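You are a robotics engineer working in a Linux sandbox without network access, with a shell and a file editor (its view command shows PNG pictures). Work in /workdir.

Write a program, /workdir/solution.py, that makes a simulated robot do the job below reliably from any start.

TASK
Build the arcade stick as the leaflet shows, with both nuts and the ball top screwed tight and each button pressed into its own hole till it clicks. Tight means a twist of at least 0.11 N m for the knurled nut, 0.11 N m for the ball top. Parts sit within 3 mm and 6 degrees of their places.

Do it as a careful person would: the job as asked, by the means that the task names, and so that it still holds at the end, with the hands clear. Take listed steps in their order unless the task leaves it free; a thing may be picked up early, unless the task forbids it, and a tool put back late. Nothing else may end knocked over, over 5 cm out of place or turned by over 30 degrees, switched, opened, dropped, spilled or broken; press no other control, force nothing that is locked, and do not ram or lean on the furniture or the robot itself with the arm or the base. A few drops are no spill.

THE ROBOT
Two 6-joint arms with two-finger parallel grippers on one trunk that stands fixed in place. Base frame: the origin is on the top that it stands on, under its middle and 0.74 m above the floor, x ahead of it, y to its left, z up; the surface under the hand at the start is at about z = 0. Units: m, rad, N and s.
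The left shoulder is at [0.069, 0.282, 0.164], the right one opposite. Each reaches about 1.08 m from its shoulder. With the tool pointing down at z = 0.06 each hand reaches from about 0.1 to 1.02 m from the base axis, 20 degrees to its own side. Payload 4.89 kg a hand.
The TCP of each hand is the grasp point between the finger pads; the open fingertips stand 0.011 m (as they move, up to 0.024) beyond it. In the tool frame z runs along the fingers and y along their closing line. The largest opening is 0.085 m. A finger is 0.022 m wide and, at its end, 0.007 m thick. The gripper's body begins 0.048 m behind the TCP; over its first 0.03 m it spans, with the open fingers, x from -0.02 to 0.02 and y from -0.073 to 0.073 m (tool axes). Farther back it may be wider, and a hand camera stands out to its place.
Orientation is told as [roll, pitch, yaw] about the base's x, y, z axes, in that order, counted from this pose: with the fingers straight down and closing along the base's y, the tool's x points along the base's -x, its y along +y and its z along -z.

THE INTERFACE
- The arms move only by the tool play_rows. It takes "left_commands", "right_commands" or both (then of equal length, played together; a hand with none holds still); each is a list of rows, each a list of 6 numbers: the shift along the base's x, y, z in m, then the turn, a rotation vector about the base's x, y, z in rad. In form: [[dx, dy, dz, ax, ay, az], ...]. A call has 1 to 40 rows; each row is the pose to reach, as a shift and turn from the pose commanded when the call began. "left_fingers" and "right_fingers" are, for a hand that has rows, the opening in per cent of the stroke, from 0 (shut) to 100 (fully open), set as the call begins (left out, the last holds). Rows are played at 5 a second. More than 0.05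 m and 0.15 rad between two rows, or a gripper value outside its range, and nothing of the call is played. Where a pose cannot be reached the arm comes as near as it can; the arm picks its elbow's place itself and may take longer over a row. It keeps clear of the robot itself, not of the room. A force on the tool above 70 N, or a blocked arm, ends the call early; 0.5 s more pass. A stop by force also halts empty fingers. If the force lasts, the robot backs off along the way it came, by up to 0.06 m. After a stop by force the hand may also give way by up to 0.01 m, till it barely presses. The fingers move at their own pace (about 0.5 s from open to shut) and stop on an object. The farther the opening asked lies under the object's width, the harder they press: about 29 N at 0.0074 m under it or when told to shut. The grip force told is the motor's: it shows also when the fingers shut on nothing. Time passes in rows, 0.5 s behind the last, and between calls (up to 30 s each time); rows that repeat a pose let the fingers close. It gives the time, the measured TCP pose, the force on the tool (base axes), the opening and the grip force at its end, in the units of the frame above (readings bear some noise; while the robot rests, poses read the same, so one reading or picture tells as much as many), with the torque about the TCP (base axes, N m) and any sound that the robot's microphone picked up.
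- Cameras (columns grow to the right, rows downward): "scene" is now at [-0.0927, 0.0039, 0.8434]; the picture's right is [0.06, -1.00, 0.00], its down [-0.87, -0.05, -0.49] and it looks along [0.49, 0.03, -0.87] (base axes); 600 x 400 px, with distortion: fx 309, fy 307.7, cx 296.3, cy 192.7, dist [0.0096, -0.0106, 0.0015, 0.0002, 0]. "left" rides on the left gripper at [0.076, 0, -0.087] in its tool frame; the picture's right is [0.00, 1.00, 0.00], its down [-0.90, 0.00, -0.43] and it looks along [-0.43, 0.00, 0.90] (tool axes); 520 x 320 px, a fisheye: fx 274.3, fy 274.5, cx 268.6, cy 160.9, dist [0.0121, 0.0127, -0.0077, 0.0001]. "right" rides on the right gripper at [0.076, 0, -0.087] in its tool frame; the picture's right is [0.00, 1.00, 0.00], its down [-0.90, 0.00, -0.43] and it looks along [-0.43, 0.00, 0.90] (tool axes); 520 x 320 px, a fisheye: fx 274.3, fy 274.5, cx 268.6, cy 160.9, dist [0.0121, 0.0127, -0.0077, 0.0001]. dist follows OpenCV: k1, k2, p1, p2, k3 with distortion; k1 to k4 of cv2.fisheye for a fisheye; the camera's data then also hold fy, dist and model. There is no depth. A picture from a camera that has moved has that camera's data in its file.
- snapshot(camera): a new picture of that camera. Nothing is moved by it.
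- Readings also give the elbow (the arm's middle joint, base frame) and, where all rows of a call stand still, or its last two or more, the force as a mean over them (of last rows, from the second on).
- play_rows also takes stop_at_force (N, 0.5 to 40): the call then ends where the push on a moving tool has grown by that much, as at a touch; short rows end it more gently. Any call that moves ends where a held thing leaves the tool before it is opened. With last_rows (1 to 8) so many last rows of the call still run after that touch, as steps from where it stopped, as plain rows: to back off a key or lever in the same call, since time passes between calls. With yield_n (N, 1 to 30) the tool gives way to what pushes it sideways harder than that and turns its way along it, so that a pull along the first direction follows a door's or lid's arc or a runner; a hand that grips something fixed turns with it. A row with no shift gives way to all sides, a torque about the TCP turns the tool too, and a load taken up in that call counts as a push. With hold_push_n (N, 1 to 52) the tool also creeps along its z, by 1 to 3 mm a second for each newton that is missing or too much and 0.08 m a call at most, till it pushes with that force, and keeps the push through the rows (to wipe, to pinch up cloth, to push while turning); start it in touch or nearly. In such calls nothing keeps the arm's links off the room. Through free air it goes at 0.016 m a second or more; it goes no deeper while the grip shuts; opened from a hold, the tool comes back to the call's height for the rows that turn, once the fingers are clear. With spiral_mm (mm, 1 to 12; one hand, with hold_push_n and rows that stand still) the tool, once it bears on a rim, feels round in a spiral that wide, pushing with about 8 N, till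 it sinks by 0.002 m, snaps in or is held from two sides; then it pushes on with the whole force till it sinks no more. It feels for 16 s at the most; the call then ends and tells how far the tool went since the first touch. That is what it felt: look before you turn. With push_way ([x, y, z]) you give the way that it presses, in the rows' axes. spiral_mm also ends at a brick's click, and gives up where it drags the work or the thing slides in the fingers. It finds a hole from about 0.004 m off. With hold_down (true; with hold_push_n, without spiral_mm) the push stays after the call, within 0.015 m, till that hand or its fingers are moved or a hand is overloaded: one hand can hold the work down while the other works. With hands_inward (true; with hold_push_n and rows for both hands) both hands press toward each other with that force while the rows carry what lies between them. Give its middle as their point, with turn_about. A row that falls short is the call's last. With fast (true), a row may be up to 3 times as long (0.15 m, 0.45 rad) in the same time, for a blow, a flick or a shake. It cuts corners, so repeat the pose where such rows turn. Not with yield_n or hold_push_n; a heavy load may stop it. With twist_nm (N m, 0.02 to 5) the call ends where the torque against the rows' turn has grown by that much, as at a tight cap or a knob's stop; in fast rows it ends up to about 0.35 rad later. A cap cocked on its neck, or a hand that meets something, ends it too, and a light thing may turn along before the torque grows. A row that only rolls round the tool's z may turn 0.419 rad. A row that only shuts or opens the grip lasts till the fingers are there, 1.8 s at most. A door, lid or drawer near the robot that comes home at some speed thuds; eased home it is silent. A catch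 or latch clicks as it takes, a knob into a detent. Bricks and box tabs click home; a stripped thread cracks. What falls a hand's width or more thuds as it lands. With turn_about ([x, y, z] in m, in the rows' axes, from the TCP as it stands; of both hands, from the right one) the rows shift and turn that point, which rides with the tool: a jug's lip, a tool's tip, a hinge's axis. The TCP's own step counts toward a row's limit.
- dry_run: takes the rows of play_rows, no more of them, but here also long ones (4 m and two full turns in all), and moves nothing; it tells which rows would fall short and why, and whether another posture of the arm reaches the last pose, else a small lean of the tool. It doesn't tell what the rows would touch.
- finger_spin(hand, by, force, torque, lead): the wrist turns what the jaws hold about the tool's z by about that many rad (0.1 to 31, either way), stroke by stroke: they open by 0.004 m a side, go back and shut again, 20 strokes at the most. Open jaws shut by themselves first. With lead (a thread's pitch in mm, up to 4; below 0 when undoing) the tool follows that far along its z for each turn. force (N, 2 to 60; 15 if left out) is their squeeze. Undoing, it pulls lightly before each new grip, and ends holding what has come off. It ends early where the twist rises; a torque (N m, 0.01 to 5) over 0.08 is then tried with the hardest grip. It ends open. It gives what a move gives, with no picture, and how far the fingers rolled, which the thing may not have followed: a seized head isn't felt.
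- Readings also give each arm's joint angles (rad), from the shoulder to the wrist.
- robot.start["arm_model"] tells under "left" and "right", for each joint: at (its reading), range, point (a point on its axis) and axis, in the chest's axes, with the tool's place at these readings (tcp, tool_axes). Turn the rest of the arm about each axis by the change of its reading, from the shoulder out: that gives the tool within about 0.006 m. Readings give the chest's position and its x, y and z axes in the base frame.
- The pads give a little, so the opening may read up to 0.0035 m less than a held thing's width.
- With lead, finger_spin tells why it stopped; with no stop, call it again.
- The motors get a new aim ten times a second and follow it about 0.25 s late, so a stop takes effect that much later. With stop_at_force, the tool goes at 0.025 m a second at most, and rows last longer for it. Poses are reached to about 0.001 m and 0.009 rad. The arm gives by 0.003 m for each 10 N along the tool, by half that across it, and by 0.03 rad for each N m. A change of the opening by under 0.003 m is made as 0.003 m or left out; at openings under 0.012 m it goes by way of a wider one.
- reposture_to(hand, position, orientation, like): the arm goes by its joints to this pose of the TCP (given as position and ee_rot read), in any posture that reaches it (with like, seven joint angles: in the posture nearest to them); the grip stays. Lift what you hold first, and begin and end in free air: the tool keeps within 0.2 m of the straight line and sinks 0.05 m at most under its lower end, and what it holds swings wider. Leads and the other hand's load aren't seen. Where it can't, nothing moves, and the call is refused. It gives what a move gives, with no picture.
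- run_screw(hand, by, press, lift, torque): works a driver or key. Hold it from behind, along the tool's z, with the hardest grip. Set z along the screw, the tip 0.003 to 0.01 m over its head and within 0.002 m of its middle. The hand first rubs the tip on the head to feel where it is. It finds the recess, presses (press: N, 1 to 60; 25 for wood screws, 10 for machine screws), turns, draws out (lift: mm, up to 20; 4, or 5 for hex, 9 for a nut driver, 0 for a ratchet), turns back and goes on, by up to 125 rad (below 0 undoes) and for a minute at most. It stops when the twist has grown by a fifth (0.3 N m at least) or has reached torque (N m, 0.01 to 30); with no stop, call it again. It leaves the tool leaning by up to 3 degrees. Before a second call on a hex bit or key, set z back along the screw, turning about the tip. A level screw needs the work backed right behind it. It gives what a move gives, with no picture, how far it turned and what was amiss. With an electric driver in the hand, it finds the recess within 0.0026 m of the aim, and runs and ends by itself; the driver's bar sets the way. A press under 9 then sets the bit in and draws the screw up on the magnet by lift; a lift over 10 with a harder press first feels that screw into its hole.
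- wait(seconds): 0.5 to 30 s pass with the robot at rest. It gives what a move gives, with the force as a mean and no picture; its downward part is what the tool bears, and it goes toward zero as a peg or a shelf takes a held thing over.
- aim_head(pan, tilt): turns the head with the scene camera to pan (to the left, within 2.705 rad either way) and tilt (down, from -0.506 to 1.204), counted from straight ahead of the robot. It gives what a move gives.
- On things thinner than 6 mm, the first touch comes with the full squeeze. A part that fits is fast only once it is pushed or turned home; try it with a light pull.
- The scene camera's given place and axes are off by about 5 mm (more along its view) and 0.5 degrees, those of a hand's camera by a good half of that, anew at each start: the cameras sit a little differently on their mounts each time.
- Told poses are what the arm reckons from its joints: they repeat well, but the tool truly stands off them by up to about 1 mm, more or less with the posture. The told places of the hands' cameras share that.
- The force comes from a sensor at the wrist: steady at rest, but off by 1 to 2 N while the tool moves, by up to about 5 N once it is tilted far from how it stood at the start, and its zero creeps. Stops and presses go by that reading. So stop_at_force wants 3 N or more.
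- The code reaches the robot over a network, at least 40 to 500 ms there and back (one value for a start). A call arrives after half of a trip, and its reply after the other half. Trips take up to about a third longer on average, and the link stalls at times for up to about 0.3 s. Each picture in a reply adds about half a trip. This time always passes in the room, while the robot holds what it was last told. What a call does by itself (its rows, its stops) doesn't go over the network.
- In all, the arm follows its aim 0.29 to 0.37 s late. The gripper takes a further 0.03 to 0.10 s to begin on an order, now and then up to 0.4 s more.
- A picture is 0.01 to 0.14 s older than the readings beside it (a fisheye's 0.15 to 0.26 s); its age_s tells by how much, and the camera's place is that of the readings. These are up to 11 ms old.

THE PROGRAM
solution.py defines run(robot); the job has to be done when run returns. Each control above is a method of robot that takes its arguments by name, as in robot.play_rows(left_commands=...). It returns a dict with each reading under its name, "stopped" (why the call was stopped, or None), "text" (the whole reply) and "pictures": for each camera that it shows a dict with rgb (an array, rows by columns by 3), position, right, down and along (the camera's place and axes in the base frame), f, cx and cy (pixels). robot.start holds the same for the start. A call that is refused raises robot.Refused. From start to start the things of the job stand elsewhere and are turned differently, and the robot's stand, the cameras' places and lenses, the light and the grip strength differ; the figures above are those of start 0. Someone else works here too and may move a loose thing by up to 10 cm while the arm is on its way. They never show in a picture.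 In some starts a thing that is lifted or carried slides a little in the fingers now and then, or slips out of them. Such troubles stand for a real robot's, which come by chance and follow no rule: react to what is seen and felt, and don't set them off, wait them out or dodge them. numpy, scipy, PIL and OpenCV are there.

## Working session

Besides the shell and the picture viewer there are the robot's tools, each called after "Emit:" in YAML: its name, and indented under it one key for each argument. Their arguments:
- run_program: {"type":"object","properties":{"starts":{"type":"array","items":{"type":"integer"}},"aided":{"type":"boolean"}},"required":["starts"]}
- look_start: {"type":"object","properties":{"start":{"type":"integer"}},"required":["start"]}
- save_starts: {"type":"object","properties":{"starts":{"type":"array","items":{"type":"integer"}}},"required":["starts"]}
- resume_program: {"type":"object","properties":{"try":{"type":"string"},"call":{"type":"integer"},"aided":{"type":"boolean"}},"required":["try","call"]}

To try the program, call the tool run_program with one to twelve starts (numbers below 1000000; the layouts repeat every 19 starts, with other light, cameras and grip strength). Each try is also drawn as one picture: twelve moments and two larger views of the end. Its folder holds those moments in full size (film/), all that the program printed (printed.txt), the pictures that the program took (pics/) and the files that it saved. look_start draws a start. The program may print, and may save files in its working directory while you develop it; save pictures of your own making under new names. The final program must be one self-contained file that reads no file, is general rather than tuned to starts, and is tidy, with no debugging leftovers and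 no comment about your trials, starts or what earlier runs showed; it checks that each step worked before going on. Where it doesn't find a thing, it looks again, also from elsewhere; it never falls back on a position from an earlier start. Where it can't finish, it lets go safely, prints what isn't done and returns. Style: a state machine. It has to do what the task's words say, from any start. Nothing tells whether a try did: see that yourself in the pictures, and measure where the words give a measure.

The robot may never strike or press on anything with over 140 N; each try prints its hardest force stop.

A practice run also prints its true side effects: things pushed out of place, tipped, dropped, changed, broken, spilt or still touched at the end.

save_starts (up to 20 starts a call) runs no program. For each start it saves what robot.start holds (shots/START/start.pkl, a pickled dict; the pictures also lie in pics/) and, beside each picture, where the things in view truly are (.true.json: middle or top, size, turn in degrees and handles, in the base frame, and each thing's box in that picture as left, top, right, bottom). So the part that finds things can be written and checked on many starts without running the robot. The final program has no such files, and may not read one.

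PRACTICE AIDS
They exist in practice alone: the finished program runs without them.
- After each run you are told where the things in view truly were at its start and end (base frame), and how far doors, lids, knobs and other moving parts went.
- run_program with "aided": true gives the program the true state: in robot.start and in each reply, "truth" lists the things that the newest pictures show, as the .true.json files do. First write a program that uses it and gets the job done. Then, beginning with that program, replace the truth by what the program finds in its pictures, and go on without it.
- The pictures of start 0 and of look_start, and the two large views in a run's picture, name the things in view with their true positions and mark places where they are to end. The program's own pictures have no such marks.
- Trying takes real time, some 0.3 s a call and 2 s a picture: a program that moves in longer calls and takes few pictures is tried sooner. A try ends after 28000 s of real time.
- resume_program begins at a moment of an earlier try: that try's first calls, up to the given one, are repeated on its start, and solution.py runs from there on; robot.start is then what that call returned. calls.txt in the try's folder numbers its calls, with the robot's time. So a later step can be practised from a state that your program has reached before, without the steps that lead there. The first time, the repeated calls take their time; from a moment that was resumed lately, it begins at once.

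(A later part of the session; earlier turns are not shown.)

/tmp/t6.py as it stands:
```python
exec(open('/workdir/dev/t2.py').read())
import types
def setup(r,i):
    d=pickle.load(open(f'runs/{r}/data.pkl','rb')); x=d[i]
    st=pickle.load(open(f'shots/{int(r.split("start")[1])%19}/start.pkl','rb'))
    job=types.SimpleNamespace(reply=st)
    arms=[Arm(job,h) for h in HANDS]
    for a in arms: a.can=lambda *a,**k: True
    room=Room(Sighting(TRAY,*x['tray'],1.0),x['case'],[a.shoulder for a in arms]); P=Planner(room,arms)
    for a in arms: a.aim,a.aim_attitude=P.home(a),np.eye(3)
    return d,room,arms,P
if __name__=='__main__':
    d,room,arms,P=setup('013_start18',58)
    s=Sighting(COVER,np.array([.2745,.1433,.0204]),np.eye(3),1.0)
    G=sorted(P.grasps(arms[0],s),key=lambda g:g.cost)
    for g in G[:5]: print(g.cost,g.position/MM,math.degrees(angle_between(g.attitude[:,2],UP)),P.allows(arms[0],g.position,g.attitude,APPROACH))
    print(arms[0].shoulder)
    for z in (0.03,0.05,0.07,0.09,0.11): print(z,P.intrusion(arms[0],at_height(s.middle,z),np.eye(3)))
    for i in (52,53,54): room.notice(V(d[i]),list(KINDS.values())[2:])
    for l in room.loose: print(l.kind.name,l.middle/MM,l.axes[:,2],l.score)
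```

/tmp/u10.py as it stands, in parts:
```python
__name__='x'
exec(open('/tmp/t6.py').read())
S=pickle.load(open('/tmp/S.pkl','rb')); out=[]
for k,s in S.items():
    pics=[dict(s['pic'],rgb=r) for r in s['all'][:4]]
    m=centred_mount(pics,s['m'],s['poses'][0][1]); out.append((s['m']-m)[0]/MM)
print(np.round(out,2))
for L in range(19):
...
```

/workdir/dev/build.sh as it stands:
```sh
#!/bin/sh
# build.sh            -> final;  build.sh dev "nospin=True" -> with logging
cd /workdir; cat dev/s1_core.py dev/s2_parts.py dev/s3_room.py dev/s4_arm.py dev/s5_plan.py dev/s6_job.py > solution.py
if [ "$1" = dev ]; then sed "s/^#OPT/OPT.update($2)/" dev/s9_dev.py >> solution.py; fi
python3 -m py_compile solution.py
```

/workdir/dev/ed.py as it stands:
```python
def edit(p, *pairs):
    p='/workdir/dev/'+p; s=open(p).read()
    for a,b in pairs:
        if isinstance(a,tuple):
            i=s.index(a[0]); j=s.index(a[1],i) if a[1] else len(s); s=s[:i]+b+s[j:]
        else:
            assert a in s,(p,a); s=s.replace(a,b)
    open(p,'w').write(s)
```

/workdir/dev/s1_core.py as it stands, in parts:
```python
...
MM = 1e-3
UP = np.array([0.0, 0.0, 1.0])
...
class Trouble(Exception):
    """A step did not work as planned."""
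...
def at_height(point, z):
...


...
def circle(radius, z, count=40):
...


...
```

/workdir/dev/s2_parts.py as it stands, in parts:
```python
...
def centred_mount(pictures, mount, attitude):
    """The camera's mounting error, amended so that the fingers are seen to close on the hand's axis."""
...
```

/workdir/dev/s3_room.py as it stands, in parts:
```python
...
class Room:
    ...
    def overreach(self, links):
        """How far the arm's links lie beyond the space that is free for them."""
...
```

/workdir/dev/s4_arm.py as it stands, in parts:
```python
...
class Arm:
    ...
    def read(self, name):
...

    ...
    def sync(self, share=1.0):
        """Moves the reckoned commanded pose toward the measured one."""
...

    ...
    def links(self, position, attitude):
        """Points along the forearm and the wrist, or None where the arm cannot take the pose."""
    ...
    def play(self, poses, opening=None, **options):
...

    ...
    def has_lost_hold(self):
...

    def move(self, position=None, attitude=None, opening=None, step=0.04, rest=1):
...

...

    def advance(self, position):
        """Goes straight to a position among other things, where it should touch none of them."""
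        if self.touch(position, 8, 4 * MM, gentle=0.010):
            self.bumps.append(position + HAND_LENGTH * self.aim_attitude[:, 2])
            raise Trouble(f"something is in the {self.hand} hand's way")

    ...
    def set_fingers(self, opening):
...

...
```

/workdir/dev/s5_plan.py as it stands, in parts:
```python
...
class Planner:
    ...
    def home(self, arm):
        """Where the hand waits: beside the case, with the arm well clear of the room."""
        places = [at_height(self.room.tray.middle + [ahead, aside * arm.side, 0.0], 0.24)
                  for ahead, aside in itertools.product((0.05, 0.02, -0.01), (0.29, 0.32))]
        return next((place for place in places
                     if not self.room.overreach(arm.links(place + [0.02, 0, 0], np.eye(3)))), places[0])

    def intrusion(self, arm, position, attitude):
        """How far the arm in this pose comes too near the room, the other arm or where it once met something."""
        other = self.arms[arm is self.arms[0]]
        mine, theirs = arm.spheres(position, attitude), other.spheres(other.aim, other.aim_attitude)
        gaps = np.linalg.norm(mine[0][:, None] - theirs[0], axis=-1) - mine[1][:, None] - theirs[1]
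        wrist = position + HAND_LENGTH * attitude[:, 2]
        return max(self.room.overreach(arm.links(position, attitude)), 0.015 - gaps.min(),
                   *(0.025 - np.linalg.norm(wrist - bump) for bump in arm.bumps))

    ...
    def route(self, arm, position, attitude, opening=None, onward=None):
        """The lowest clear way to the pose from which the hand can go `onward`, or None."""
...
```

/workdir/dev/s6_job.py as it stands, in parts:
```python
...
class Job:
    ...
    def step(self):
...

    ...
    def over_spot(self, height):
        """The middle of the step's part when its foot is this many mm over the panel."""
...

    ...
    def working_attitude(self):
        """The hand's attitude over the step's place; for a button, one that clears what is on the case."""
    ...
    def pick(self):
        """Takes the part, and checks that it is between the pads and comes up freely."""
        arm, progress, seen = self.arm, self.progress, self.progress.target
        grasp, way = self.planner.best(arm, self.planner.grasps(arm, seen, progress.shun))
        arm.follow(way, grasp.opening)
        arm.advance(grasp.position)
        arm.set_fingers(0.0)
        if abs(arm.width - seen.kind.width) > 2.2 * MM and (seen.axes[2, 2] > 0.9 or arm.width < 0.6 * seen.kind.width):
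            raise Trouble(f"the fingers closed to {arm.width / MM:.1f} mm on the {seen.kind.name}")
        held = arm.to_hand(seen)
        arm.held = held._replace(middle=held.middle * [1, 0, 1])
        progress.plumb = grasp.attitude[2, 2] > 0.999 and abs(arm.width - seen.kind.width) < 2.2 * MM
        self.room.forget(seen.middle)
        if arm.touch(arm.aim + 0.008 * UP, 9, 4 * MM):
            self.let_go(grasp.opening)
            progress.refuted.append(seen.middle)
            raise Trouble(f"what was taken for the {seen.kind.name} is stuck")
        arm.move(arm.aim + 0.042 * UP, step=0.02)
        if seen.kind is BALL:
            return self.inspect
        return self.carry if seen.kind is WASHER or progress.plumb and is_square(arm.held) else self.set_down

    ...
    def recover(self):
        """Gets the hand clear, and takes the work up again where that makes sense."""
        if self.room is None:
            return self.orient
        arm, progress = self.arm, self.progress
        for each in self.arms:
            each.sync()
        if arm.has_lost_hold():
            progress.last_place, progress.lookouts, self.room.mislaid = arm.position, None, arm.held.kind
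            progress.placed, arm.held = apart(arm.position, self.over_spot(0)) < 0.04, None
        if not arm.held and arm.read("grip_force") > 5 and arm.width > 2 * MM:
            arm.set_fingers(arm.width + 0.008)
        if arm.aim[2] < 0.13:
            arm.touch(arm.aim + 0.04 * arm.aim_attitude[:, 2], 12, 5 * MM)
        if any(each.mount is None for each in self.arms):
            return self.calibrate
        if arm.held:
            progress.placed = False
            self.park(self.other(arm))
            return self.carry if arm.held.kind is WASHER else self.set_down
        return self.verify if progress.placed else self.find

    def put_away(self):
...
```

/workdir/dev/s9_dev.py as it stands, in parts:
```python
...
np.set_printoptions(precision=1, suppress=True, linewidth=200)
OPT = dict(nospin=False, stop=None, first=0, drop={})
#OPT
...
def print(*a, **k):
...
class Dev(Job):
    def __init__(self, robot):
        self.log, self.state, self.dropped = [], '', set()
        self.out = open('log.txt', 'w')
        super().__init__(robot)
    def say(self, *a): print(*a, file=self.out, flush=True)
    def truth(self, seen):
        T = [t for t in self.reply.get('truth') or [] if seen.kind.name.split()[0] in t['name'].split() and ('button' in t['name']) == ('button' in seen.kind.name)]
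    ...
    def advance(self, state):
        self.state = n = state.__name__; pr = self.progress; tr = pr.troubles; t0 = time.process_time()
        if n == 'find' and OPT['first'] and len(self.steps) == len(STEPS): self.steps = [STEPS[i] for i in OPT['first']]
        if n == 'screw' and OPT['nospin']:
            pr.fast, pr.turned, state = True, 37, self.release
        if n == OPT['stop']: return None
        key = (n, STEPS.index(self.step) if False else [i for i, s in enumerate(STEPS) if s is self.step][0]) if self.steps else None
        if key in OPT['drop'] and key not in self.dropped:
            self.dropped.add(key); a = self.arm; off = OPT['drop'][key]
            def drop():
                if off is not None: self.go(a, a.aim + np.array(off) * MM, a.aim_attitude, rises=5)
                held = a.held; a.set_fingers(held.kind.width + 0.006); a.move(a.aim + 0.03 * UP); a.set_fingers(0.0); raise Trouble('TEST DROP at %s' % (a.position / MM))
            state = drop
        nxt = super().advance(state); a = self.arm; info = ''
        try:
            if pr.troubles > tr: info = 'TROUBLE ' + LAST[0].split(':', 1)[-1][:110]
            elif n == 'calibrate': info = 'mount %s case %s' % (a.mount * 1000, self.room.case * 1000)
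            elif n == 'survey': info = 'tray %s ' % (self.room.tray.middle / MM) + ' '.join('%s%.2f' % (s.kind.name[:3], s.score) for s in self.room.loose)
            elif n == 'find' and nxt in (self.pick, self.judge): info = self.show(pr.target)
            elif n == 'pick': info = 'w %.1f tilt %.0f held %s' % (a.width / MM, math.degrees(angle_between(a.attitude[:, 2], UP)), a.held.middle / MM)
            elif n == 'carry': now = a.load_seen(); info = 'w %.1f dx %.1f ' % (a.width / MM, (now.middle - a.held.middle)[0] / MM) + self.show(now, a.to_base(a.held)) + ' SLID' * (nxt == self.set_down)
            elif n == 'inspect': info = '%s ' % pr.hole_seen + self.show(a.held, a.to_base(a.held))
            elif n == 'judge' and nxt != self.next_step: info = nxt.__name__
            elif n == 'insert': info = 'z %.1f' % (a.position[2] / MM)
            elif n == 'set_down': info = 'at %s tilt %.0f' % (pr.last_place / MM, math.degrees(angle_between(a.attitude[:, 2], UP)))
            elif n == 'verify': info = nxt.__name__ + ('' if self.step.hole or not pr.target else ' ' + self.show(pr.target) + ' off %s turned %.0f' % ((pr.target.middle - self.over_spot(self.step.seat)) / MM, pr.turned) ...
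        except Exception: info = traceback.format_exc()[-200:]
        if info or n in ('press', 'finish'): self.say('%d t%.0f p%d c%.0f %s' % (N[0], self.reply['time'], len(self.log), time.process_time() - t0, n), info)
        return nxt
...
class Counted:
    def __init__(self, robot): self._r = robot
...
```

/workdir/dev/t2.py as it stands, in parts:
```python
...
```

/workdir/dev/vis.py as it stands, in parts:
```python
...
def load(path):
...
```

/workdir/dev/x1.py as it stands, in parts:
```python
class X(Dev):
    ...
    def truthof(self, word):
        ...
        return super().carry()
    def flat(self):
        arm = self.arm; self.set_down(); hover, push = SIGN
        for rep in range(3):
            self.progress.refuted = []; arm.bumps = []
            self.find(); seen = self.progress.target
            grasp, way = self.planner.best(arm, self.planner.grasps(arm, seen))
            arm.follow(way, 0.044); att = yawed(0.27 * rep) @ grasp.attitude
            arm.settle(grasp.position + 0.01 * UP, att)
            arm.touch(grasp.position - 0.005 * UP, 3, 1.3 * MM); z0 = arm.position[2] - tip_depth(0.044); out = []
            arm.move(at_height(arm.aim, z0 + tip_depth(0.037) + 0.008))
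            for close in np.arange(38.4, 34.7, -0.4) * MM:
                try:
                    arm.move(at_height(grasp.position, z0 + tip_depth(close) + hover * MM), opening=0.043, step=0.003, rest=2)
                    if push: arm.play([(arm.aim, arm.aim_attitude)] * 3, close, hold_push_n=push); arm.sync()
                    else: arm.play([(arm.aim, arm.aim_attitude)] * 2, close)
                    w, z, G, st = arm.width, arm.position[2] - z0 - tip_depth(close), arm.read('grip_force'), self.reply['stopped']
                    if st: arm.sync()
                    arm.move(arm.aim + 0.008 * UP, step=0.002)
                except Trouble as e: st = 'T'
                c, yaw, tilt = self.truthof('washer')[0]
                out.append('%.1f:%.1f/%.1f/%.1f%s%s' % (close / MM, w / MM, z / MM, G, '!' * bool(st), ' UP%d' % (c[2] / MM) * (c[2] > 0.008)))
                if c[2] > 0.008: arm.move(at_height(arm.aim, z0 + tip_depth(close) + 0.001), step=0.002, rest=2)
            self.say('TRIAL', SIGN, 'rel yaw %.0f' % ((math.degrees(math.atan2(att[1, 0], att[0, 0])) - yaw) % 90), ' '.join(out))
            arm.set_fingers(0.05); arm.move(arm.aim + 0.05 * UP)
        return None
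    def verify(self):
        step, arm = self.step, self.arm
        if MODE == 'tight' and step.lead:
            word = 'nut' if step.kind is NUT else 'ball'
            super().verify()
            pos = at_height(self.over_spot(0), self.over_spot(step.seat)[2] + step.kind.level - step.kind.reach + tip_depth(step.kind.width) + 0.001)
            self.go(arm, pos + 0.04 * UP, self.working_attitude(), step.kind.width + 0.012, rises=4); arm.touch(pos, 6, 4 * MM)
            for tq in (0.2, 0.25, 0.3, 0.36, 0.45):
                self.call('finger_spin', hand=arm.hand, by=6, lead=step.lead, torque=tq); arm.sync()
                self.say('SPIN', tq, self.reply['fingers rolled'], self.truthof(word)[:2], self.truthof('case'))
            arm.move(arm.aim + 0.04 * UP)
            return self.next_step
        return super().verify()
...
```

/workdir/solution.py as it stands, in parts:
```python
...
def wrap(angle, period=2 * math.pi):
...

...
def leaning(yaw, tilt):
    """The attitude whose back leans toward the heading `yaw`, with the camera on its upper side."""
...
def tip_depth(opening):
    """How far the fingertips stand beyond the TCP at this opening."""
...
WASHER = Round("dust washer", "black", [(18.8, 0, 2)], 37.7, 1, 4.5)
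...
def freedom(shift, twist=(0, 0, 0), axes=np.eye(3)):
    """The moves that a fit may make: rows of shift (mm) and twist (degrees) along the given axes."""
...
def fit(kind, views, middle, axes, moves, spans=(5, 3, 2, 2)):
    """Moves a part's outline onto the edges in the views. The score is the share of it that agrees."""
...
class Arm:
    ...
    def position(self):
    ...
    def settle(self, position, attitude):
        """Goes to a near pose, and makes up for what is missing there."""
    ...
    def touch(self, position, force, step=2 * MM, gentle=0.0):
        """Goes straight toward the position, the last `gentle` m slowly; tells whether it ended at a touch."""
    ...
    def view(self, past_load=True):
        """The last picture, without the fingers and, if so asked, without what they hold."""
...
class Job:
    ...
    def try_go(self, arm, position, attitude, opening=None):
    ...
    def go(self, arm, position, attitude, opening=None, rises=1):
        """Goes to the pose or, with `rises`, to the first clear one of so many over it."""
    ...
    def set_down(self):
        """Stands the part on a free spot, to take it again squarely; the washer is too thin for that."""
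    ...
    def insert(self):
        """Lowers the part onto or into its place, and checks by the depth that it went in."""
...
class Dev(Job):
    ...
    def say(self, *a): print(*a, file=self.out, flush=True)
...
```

```bash
cd /workdir; cat > /tmp/u11.py <<'EOF'
__name__='x'
exec(open('/tmp/t6.py').read())
d,room,arms,P=setup('017_start1918',20); a=arms[0]
print(a.links(P.home(a),np.eye(3))/MM, room.tray.middle)
for dx in (-0.01,0.02,0.05,0.08,0.11): print(dx,[round(room.overreach(a.links(at_height(room.tray.middle+[dx,dy,0],0.24),np.eye(3)))*1000) for dy in (0.2,0.23,0.26,0.29,0.32,0.35)])
S=pickle.load(open('/tmp/S.pkl','rb')); out=[]
for k,s in S.items():
    o=[]
    for sub in (s['all'][:4],s['all'][4:],s['all']):
        pics=[dict(s['pic'],rgb=r) for r in sub]
        m=centred_mount(pics,s['m'],s['poses'][0][1]); o.append((s['m']-m)[0]/MM)
    if np.ptp(o)>0.15: print(k,np.round(o,2).tolist())
EOF
python3 /tmp/u11.py
```

```text
[[-54.1 452.7 572.1]
 [ 37.6 426.4 549.6]
 [129.2 400.  527. ]
 [220.9 373.6 504.5]
 [312.5 347.3 482. ]
 [294.  282.9 482. ]
 [275.5 218.5 482. ]
 [371.6 190.9 482. ]
 [371.6 190.9 422. ]] [ 0.3 -0.1  0. ]
-0.01 [0, 7, 15, 19, 17, 10]
0.02 [0, 0, 5, 9, 9, 5]
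0.05 [0, 0, 0, 1, 2, 1]
0.08 [0, 0, 0, 0, 0, 0]
0.11 [0, 0, 0, 0, 0, 0]
('017_start1901', 'left') [0.46, 0.27, 0.46]
```

```bash
cd /workdir/dev; python3 - <<'EOF'
from ed import edit
edit('s5_plan.py',
(("        places = [at_height(self.room.tray.middle + [ahead, aside", "\n    def intrusion"), """        places = [at_height(self.room.tray.middle + [ahead, 0.29 * arm.side, 0.0], 0.24) for ahead in (0.05, 0.09, 0.01)]
        return min(places, key=lambda place: sum(self.room.overreach(arm.links(place + shift, np.eye(3)))
                                                 for shift in circle(0.015, 0.0, 4)))
"""))
edit('s4_arm.py', ("def advance(", "def reach_in("))
edit('s6_job.py', ("arm.advance(", "arm.reach_in("))
EOF
cd /workdir; dev/build.sh dev ""; python3 /tmp/u10.py | sed -n 3p | tr ';' '\n' | grep -v "50., 290.\]), True), (array(\[  50., -290.\]), True"; cat dev/table.py
```

```text
 18 [(array([ 90., 290.]), True), (array([  50., -290.]), True)]
 0.11726021766662598
import pickle,sys
T=eval(sys.argv[1]); out={round(pickle.load(open(f'/workdir/shots/{k}/start.pkl','rb'))['left_position'][0],3):v for k,v in T.items()}
assert len(out)==len(T); print('TABLE =',out)
```

```bash
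cd /workdir; grep -B2 -A4 "held thing left the tool z" runs/017_start1904/log.txt runs/017_start1913/log.txt -h | cut -c1-150; grep -c "held thing left the tool z" runs/013*/log.txt | grep -v ":0"; cd dev; python3 - <<'EOF'
from ed import edit
edit('s9_dev.py',
("OPT = dict(nospin=False, stop=None, first=0, drop={})", "OPT = dict(nospin=False, stop=None, first=0, drop={}, rdrop=(), seed=0)"),
("        super().__init__(robot)\n", "        super().__init__(robot)\n        self.rng = np.random.default_rng([OPT['seed'], int(abs(robot.start['left_position'][0] * 1e4)), int(robot.start['pictures']['scene']['rgb'].sum())])\n"),
("        nxt = super().advance(state); a = self.arm; info = ''\n", """        if key and key[0] == 'carry' and key[1] in OPT['rdrop'] and key not in self.dropped:
            self.dropped.add(key); a = self.arm
            def rdrop():
                att = self.working_attitude(); way = None
                for rise in range(7):
                    way = way or self.planner.route(a, self.over_spot(self.step.entry + 20 + 15 * rise) - att @ a.held.middle, att)
                k = int(self.rng.integers(0, max(1, int(len(way) * 0.8)))); w = a.held.kind.width + 0.012
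                if k: a.play(way[:k])
                a.play(way[k:k + 4], w); a.sync(); a.move(a.aim + 0.03 * UP); a.set_fingers(0.0); raise Trouble('TEST DROP at %s' % (way[k][0] / MM))
            state = rdrop
        nxt = super().advance(state); a = self.arm; info = ''
"""))
EOF
cd ..; dev/build.sh dev "nospin=True,first=[0],rdrop=[0]"
```

```text
126 t325 p31 c5 find knurled nut [232.6 125.7  11.4] ax [  0   0 100] s0.76
132 t339 p31 c1 pick w 16.3 tilt 17 held [  0.1  -0.  -22.9]
    row 8 (left hand): the held thing left the tool z 89.8 w 0.0 F [-0.9  0.6  0.3]
134 t341 p31 c0 set_down TROUBLE  the left arm stopped short (stopped in row 8 (left hand): the held thing left the tool; the commanded pose is
147 p34 refuted knurled nut [ 408.7 -263.4   12.7] ax [88 47  0] s0.47
162 t377 p38 c4 find knurled nut [325.2 107.3  11.4] ax [  0   0 100] s0.75
168 t391 p38 c1 pick w 16.3 tilt 0 held [  0.5  -0.  -21.6]
--
632 t1345 p109 c0 verify judge
646 t1356 p112 c2 find white button [ 188.4 -374.    13. ] ax [  0   0 100] s0.63
    row 4 (right hand): the held thing left the tool z 88.4 w 0.0 F [ 0.6  0.3 -1.3]
656 t1369 p112 c1 pick TROUBLE  the right arm stopped short (stopped in row 4 (right hand): the held thing left the tool; the commanded pose 
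669 p115 refuted white button [203.1 184.7  15.4] ax [  0 -99  16] s0.56
679 p118 refuted white button [239.6  70.9  20.6] ax [-99   4  16] s0.47
707 t1425 p125 c2 find white button [ 183.  -365.1   13. ] ax [  0   0 100] s0.60
runs/013_start12/log.txt:1
runs/013_start18/log.txt:1
```

```bash
cd /workdir/dev; python3 - <<'EOF'
from ed import edit
edit('s6_job.py',
("""        if arm.has_lost_hold():
            progress.last_place""", """        lost = arm.has_lost_hold()
        if lost:
            progress.last_place"""),
("""        return self.verify if progress.placed else self.find
""", """        return self.verify if progress.placed else self.search if lost else self.find
"""))
EOF
cd ..; dev/build.sh dev "nospin=True,first=[0],rdrop=[0]"
```

```text
(no output)
```

Emit:
run_program:
  starts: [0,2,3,7,9,13]
  aided: true

```text
start 0: the program ran to its end; ended at 576 s after 452 calls; force stops 0; side effects: none; picture: runs/018_start0/film.png
truly, at the start (base frame, m): arcade stick case middle [0.363, 0.0, 0.034], turned -91.0 degrees; lever unit middle [0.43, 0.214, 0.041], turned 72.0 degrees; shaft cover middle [0.285, 0.328, 0.02], turned -167.0 degrees; dust washer middle [0.376, 0.3, 0.018], turned -91.0 degrees; knurled nut middle [0.25, 0.185, 0.012], turned -116.0 degrees; knurled nut middle [0.25, 0.257, 0.012], turned -145.0 degrees; ball top middle [0.435, 0.313, 0.021], turned -19.0 degrees; small start button middle [0.489, 0.035, 0.019], turned -68.0 degrees; green arcade button middle [0.464, -0.312, 0.019], turned 59.0 degrees; yellow arcade button middle [0.36, -0.185, 0.019], turned -91.0 degrees; red arcade button middle [0.249, -0.235, 0.019], turned 115.0 degrees; white arcade button middle [0.241, -0.301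, 0.019], turned 163.0 degrees; blue arcade button middle [0.285, -0.184, 0.019], turned -91.0 degrees; orange arcade button middle [0.39, -0.31, 0.019], turned 143.0 degrees; arcade stick leaflet middle [0.625, 0.0, 0.133], turned -90.0 degrees; microfibre cloth middle [0.453, 0.472, 0.019], its own corners [[0.443, 0.539, 0.001], [0.343, 0.473, 0.01], [0.379, 0.451, 0.049], [0.596, 0.472, 0.001]], 28% lying open
truly, at the end (base frame, m): arcade stick case middle [0.363, 0.0, 0.034], turned -91.0 degrees; lever unit middle [0.357, 0.067, 0.088], turned 156.0 degrees; shaft cover middle [0.285, 0.328, 0.02], turned -167.0 degrees; dust washer middle [0.376, 0.3, 0.018], turned -91.0 degrees; knurled nut middle [0.25, 0.185, 0.012], turned -116.0 degrees; knurled nut middle [0.25, 0.257, 0.012], turned -145.0 degrees; ball top middle [0.435, 0.313, 0.021], turned -19.0 degrees; small start button middle [0.489, 0.035, 0.019], turned -68.0 degrees; green arcade button middle [0.464, -0.312, 0.019], turned 59.0 degrees; yellow arcade button middle [0.36, -0.185, 0.019], turned -91.0 degrees; red arcade button middle [0.249, -0.235, 0.019], turned 115.0 degrees; white arcade button middle [0.241, -0.301, 0.019], turned 163.0 degrees; blue arcade button middle [0.285, -0.184, 0.019], turned -91.0 degrees; orange arcade button middle [0.39, -0.31, 0.019], turned 143.0 degrees; microfibre cloth middle [0.453, 0.472, 0.019], its own corners [[0.443, 0.539, 0.001], [0.343, 0.473, 0.01], [0.379, 0.451, 0.049], [0.596, 0.472, 0.001]], 28% lying open; grey job tray middle [0.363, 0.0, 0.011], turned -91.0 degrees
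rdrop: TEST DROP at [384.8 123.4 125.5]
missing: the lever unit is not in its place
search: the lever unit is nowhere to be seen
search: the lever unit is nowhere to be seen
search: the lever unit is nowhere to be seen
Not done: lever unit

start 2: the program ran to its end; ended at 231 s after 126 calls; force stops 0; side effects: none; picture: runs/018_start2/film.png
truly, at the start (base frame, m): arcade stick case middle [0.32, 0.0, 0.034], turned -90.0 degrees; lever unit middle [0.367, 0.175, 0.041], turned 92.0 degrees; shaft cover middle [0.187, 0.243, 0.02], turned 69.0 degrees; dust washer middle [0.33, 0.3, 0.018], turned -90.0 degrees; knurled nut middle [0.218, 0.192, 0.012], turned 23.0 degrees; knurled nut middle [0.27, 0.262, 0.012], turned -99.0 degrees; ball top middle [0.445, 0.298, 0.021], turned 146.0 degrees; small start button middle [0.387, -0.19, 0.019], turned -100.0 degrees; green arcade button middle [0.372, -0.303, 0.019], turned -35.0 degrees; yellow arcade button middle [0.32, -0.185, 0.019], turned -90.0 degrees; red arcade button middle [0.189, -0.256, 0.019], turned -124.0 degrees; white arcade button middle [0.245, -0.389, 0.014], turned 8.0 degrees; blue arcade button middle [0.224, -0.188, 0.019], turned 57.0 degrees; orange arcade button middle [0.444, -0.325, 0.019], turned 63.0 degrees; arcade stick leaflet middle [0.575, 0.0, 0.133], turned -90.0 degrees; microfibre cloth middle [0.403, 0.472, 0.019], its own corners [[0.393, 0.539, 0.001], [0.293, 0.473, 0.01], [0.329, 0.451, 0.049], [0.546, 0.472, 0.001]], 28% lying open
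truly, at the end (base frame, m): arcade stick case middle [0.32, 0.0, 0.034], turned -90.0 degrees; lever unit middle [0.312, 0.062, 0.059], turned 90.0 degrees; shaft cover middle [0.187, 0.243, 0.02], turned 69.0 degrees; dust washer middle [0.33, 0.3, 0.018], turned -90.0 degrees; knurled nut middle [0.218, 0.192, 0.012], turned 23.0 degrees; knurled nut middle [0.27, 0.262, 0.012], turned -99.0 degrees; ball top middle [0.445, 0.298, 0.021], turned 146.0 degrees; small start button middle [0.387, -0.19, 0.019], turned -100.0 degrees; green arcade button middle [0.372, -0.303, 0.019], turned -35.0 degrees; yellow arcade button middle [0.32, -0.185, 0.019], turned -90.0 degrees; red arcade button middle [0.189, -0.256, 0.019], turned -124.0 degrees; white arcade button middle [0.245, -0.389, 0.014], turned 8.0 degrees; blue arcade button middle [0.224, -0.188, 0.019], turned 57.0 degrees; orange arcade button middle [0.444, -0.325, 0.019], turned 63.0 degrees; microfibre cloth middle [0.403, 0.472, 0.019], its own corners [[0.393, 0.539, 0.001], [0.293, 0.473, 0.01], [0.329, 0.451, 0.049], [0.546, 0.472, 0.001]], 28% lying open; grey job tray middle [0.32, 0.0, 0.011], turned -90.0 degrees
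rdrop: TEST DROP at [367.2 174.6 125. ]
missing: the lever unit is not in its place
The arcade stick is built.

start 3: the program ran to its end; ended at 663 s after 493 calls; force stops 0; side effects: none; picture: runs/018_start3/film.png
truly, at the start (base frame, m): arcade stick case middle [0.359, 0.02, 0.034], turned -180.0 degrees; lever unit middle [0.42, 0.15, 0.041], turned -90.0 degrees; shaft cover middle [0.234, 0.275, 0.02], turned 35.0 degrees; dust washer middle [0.381, 0.248, 0.018], turned -87.0 degrees; knurled nut middle [0.3, 0.135, 0.012], turned -90.0 degrees; knurled nut middle [0.283, 0.298, 0.012], turned 132.0 degrees; ball top middle [0.315, 0.241, 0.022], turned -99.0 degrees; small start button middle [0.351, -0.16, 0.019], turned 0.0 degrees; green arcade button middle [0.486, -0.34, 0.019], turned -25.0 degrees; yellow arcade button middle [0.431, -0.103, 0.019], turned -87.0 degrees; red arcade button middle [0.165, -0.299, 0.014], turned 75.0 degrees; white arcade button middle [0.206, -0.451, 0.014], turned -164.0 degrees; blue arcade button middle [0.295, -0.235, 0.019], turned -90.0 degrees; orange arcade button middle [0.407, -0.323, 0.019], turned 148.0 degrees; arcade stick leaflet middle [0.625, -0.05, 0.133], turned -90.0 degrees; microfibre cloth middle [0.453, 0.422, 0.019], its own corners [[0.443, 0.489, 0.001], [0.343, 0.423, 0.01], [0.379, 0.401, 0.049], [0.596, 0.422, 0.001]], 28% lying open
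truly, at the end (base frame, m): arcade stick case middle [0.359, 0.02, 0.034], turned -180.0 degrees; lever unit middle [0.442, 0.169, 0.034], turned -102.0 degrees; shaft cover middle [0.234, 0.275, 0.02], turned 35.0 degrees; dust washer middle [0.381, 0.248, 0.018], turned -87.0 degrees; knurled nut middle [0.3, 0.135, 0.012], turned -90.0 degrees; knurled nut middle [0.283, 0.298, 0.012], turned 132.0 degrees; ball top middle [0.315, 0.241, 0.022], turned -99.0 degrees; small start button middle [0.351, -0.16, 0.019], turned 0.0 degrees; green arcade button middle [0.486, -0.34, 0.019], turned -25.0 degrees; yellow arcade button middle [0.431, -0.103, 0.019], turned -87.0 degrees; red arcade button middle [0.165, -0.299, 0.014], turned 75.0 degrees; white arcade button middle [0.206, -0.451, 0.014], turned -164.0 degrees; blue arcade button middle [0.295, -0.235, 0.019], turned -90.0 degrees; orange arcade button middle [0.407, -0.323, 0.019], turned 148.0 degrees; microfibre cloth middle [0.453, 0.422, 0.019], its own corners [[0.443, 0.489, 0.001], [0.343, 0.423, 0.01], [0.379, 0.401, 0.049], [0.596, 0.422, 0.001]], 28% lying open; grey job tray middle [0.37, -0.05, 0.011], turned -90.0 degrees
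rdrop: TEST DROP at [420.4 109.1 150. ]
search: the lever unit is nowhere to be seen
search: the lever unit is nowhere to be seen
search: the lever unit is nowhere to be seen
search: the lever unit is nowhere to be seen
Not done: lever unit

start 7: the program ran to its end; ended at 350 s after 209 calls; force stops 0; side effects: none; picture: runs/018_start7/film.png
truly, at the start (base frame, m): arcade stick case middle [0.37, 0.0, 0.034], turned -90.0 degrees; lever unit middle [0.469, 0.218, 0.041], turned 176.0 degrees; shaft cover middle [0.262, 0.296, 0.02], turned 123.0 degrees; dust washer middle [0.38, 0.3, 0.018], turned -90.0 degrees; knurled nut middle [0.164, 0.196, 0.007], turned -105.0 degrees; knurled nut middle [0.309, 0.224, 0.012], turned -76.0 degrees; ball top middle [0.478, 0.341, 0.021], turned 23.0 degrees; small start button middle [0.485, -0.19, 0.019], turned -114.0 degrees; green arcade button middle [0.343, -0.34, 0.019], turned -84.0 degrees; yellow arcade button middle [0.498, -0.099, 0.019], turned 0.0 degrees; red arcade button middle [0.269, -0.247, 0.019], turned -169.0 degrees; white arcade button middle [0.204, -0.385, 0.014], turned 67.0 degrees; blue arcade button middle [0.295, -0.185, 0.019], turned -90.0 degrees; orange arcade button middle [0.415, -0.282, 0.019], turned -39.0 degrees; arcade stick leaflet middle [0.625, 0.0, 0.133], turned -90.0 degrees; grey job tray middle [0.37, 0.0, 0.011], turned -90.0 degrees
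truly, at the end (base frame, m): arcade stick case middle [0.37, 0.0, 0.034], turned -90.0 degrees; lever unit middle [0.362, 0.062, 0.059], turned -90.0 degrees; shaft cover middle [0.262, 0.296, 0.02], turned 123.0 degrees; dust washer middle [0.38, 0.3, 0.018], turned -90.0 degrees; knurled nut middle [0.164, 0.196, 0.007], turned -105.0 degrees; knurled nut middle [0.309, 0.224, 0.012], turned -76.0 degrees; ball top middle [0.478, 0.341, 0.021], turned 23.0 degrees; small start button middle [0.485, -0.19, 0.019], turned -114.0 degrees; green arcade button middle [0.343, -0.34, 0.019], turned -84.0 degrees; yellow arcade button middle [0.498, -0.099, 0.019], turned 0.0 degrees; red arcade button middle [0.269, -0.247, 0.019], turned -169.0 degrees; white arcade button middle [0.204, -0.385, 0.014], turned 67.0 degrees; blue arcade button middle [0.295, -0.185, 0.019], turned -90.0 degrees; orange arcade button middle [0.415, -0.282, 0.019], turned -39.0 degrees; microfibre cloth middle [0.453, 0.472, 0.019], its own corners [[0.443, 0.539, 0.001], [0.343, 0.473, 0.01], [0.379, 0.451, 0.049], [0.596, 0.472, 0.001]], 28% lying open; grey job tray middle [0.37, 0.0, 0.011], turned -90.0 degrees
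pick: the left arm stopped short (stopped in row 4 (left hand): the held thing left the to
rdrop: TEST DROP at [368.5  94.  130.6]
missing: the lever unit is not in its place
The arcade stick is built.

start 9: the program ran to its end; ended at 190 s after 113 calls; force stops 0; side effects: none; picture: runs/018_start9/film.png
truly, at the start (base frame, m): arcade stick case middle [0.37, -0.1, 0.034], turned -90.0 degrees; lever unit middle [0.455, 0.121, 0.041], turned 5.0 degrees; shaft cover middle [0.292, 0.292, 0.015], turned 112.0 degrees; dust washer middle [0.38, 0.2, 0.018], turned -90.0 degrees; knurled nut middle [0.249, 0.086, 0.012], turned 39.0 degrees; knurled nut middle [0.165, 0.15, 0.007], turned -110.0 degrees; ball top middle [0.464, 0.24, 0.021], turned 105.0 degrees; small start button middle [0.488, -0.113, 0.019], turned -100.0 degrees; green arcade button middle [0.346, -0.422, 0.019], turned 85.0 degrees; yellow arcade button middle [0.37, -0.285, 0.019], turned -90.0 degrees; red arcade button middle [0.241, -0.324, 0.019], turned 87.0 degrees; white arcade button middle [0.24, -0.386, 0.019], turned 10.0 degrees; blue arcade button middle [0.295, -0.285, 0.019], turned -90.0 degrees; orange arcade button middle [0.456, -0.397, 0.019], turned -109.0 degrees; arcade stick leaflet middle [0.625, -0.1, 0.133], turned -90.0 degrees; grey job tray middle [0.37, -0.1, 0.011], turned -90.0 degrees
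truly, at the end (base frame, m): arcade stick case middle [0.37, -0.1, 0.034], turned -90.0 degrees; lever unit middle [0.363, -0.038, 0.059], turned 90.0 degrees; shaft cover middle [0.292, 0.292, 0.015], turned 112.0 degrees; dust washer middle [0.38, 0.2, 0.018], turned -90.0 degrees; knurled nut middle [0.249, 0.086, 0.012], turned 39.0 degrees; knurled nut middle [0.165, 0.15, 0.007], turned -110.0 degrees; ball top middle [0.464, 0.24, 0.021], turned 105.0 degrees; small start button middle [0.488, -0.113, 0.019], turned -100.0 degrees; green arcade button middle [0.346, -0.422, 0.019], turned 85.0 degrees; yellow arcade button middle [0.37, -0.285, 0.019], turned -90.0 degrees; red arcade button middle [0.241, -0.324, 0.019], turned 87.0 degrees; white arcade button middle [0.24, -0.386, 0.019], turned 10.0 degrees; blue arcade button middle [0.295, -0.285, 0.019], turned -90.0 degrees; orange arcade button middle [0.456, -0.397, 0.019], turned -109.0 degrees; microfibre cloth middle [0.453, 0.372, 0.019], its own corners [[0.443, 0.439, 0.001], [0.343, 0.373, 0.01], [0.379, 0.351, 0.049], [0.596, 0.372, 0.001]], 28% lying open; grey job tray middle [0.37, -0.1, 0.011], turned -90.0 degrees
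rdrop: TEST DROP at [431.7  81.6 126.9]
The arcade stick is built.

start 13: the program ran to its end; ended at 226 s after 147 calls; force stops 0; side effects: none; picture: runs/018_start13/film.png
truly, at the start (base frame, m): arcade stick case middle [0.375, -0.022, 0.034], turned 8.0 degrees; lever unit middle [0.42, 0.15, 0.041], turned -90.0 degrees; shaft cover middle [0.208, 0.318, 0.015], turned 50.0 degrees; dust washer middle [0.38, 0.25, 0.018], turned -90.0 degrees; knurled nut middle [0.144, 0.155, 0.007], turned -52.0 degrees; knurled nut middle [0.311, 0.248, 0.012], turned 76.0 degrees; ball top middle [0.487, 0.336, 0.017], turned -3.0 degrees; small start button middle [0.448, -0.265, 0.019], turned -90.0 degrees; green arcade button middle [0.348, -0.331, 0.019], turned -143.0 degrees; yellow arcade button middle [0.348, -0.235, 0.019], turned -120.0 degrees; red arcade button middle [0.251, -0.298, 0.019], turned -136.0 degrees; white arcade button middle [0.188, -0.374, 0.014], turned 98.0 degrees; blue arcade button middle [0.24, -0.237, 0.019], turned 89.0 degrees; orange arcade button middle [0.422, -0.362, 0.019], turned -65.0 degrees; arcade stick leaflet middle [0.625, -0.05, 0.133], turned -90.0 degrees; microfibre cloth middle [0.453, 0.422, 0.019], its own corners [[0.443, 0.489, 0.001], [0.343, 0.423, 0.01], [0.379, 0.402, 0.049], [0.596, 0.422, 0.001]], 28% lying open
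truly, at the end (base frame, m): arcade stick case middle [0.375, -0.022, 0.034], turned 8.0 degrees; lever unit middle [0.315, -0.039, 0.059], turned -171.0 degrees; shaft cover middle [0.208, 0.318, 0.015], turned 50.0 degrees; dust washer middle [0.38, 0.25, 0.018], turned -90.0 degrees; knurled nut middle [0.144, 0.155, 0.007], turned -52.0 degrees; knurled nut middle [0.311, 0.248, 0.012], turned 76.0 degrees; ball top middle [0.487, 0.336, 0.017], turned -3.0 degrees; small start button middle [0.448, -0.265, 0.019], turned -90.0 degrees; green arcade button middle [0.348, -0.331, 0.019], turned -143.0 degrees; yellow arcade button middle [0.348, -0.235, 0.019], turned -120.0 degrees; red arcade button middle [0.251, -0.298, 0.019], turned -136.0 degrees; white arcade button middle [0.188, -0.374, 0.014], turned 98.0 degrees; blue arcade button middle [0.24, -0.237, 0.019], turned 89.0 degrees; orange arcade button middle [0.422, -0.362, 0.019], turned -65.0 degrees; microfibre cloth middle [0.453, 0.422, 0.019], its own corners [[0.443, 0.489, 0.001], [0.343, 0.423, 0.01], [0.379, 0.402, 0.049], [0.596, 0.422, 0.001]], 28% lying open; grey job tray middle [0.37, -0.05, 0.011], turned -90.0 degrees
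rdrop: TEST DROP at [362.7  45.3 129.1]
missing: the lever unit is not in its place
The arcade stick is built.
```

```bash
cd /workdir; python3 - <<'EOF'
import sys; sys.path.insert(0,'dev')
from ed import edit
edit('x1.py', (("    def flat(self):", "    def verify(self):"), '''    def flat(self):
        arm = self.arm; self.set_down(); self.room.loose = [s for s in self.room.loose if s.kind is not WASHER]
        for tilt, push, rel in SIGN:
            self.try_go(arm, at_height(self.progress.last_place, 0.1), np.eye(3), 0.044)
            c, yaw, _ = self.truthof('washer')[0]
            v = arm.view(); seen = fit(WASHER, [v], at_height(c, 0.0062), np.eye(3), freedom((3, 3, 0)))
            att = leaning(wrap(math.radians(yaw + rel), math.pi / 4), math.radians(tilt))
            def tcp(w, h): return at_height(seen.middle, 0.0052 + h) - att @ [0.0105 * (tilt > 0), 0, -tip_depth(w)]
            try:
                self.go(arm, tcp(0.043, 0.03), att, 0.043); arm.settle(tcp(0.043, 0.008), att)
                arm.touch(tcp(0.043, -0.005), 3, 1.3 * MM); h0 = arm.position[2] - tcp(0.043, 0)[2]; out = []
                arm.move(tcp(0.043, 0.008))
            except Trouble as e: self.say('ERR', e); continue
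            for close in np.array([37.5, 36.5, 35.5, 34.5, 33]) * MM + (2 * MM if rel else 0):
                try:
                    arm.move(tcp(close, h0), opening=0.043, step=0.003, rest=2)
                    if push: arm.play([(arm.aim, arm.aim_attitude)] * 5, hold_push_n=push, push_way=[0, 0, -1]); arm.sync(); arm.play([(arm.aim, arm.aim_attitude)] * 3, close, hold_push_n=push, push_way=[0, 0, -1]); arm.sync()
                    else: arm.play([(arm.aim, arm.aim_attitude)] * 2, close)
                    w, z, G, st = arm.width, arm.position[2] - tcp(close, h0)[2], arm.read('grip_force'), self.reply['stopped']
                    if st: arm.sync()
                    arm.move(arm.aim + 0.008 * UP, step=0.002)
                except Trouble as e: st = 'T'; self.say('ERR', e)
                c, yaw, tl = self.truthof('washer')[0]
                out.append('%.1f:%.1f/%.1f/%.1f%s%s' % (close / MM, w / MM, z / MM, G, '!' * bool(st), ' UP%d,%d' % (c[2] / MM, tl) * (c[2] > 0.008)))
                if c[2] > 0.008: arm.move(tcp(close, h0 + 0.001), step=0.002, rest=2)
            self.say('TRIAL', (tilt, push, rel), 'h0 %.1f' % (h0 / MM), ' '.join(out))
            arm.set_fingers(0.05); arm.move(arm.aim + 0.05 * UP)
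        return None
'''))
EOF
dev/build.sh dev ""; cat dev/x1.py >> solution.py; python3 dev/table.py "{0:('washer',[(15,0,0),(30,0,0),(45,0,0),(60,0,0)],[4]),1:('washer',[(15,5,0),(30,5,0),(45,5,0),(60,5,0)],[4]),2:('washer',[(0,15,0),(0,30,0),(30,15,0),(45,15,0)],[4]),7:('washer',[(30,0,22),(45,0,22),(30,5,22),(5,5,0)],[4])}" >> solution.py; python3 -m py_compile solution.py
```

```text
(no output)
```

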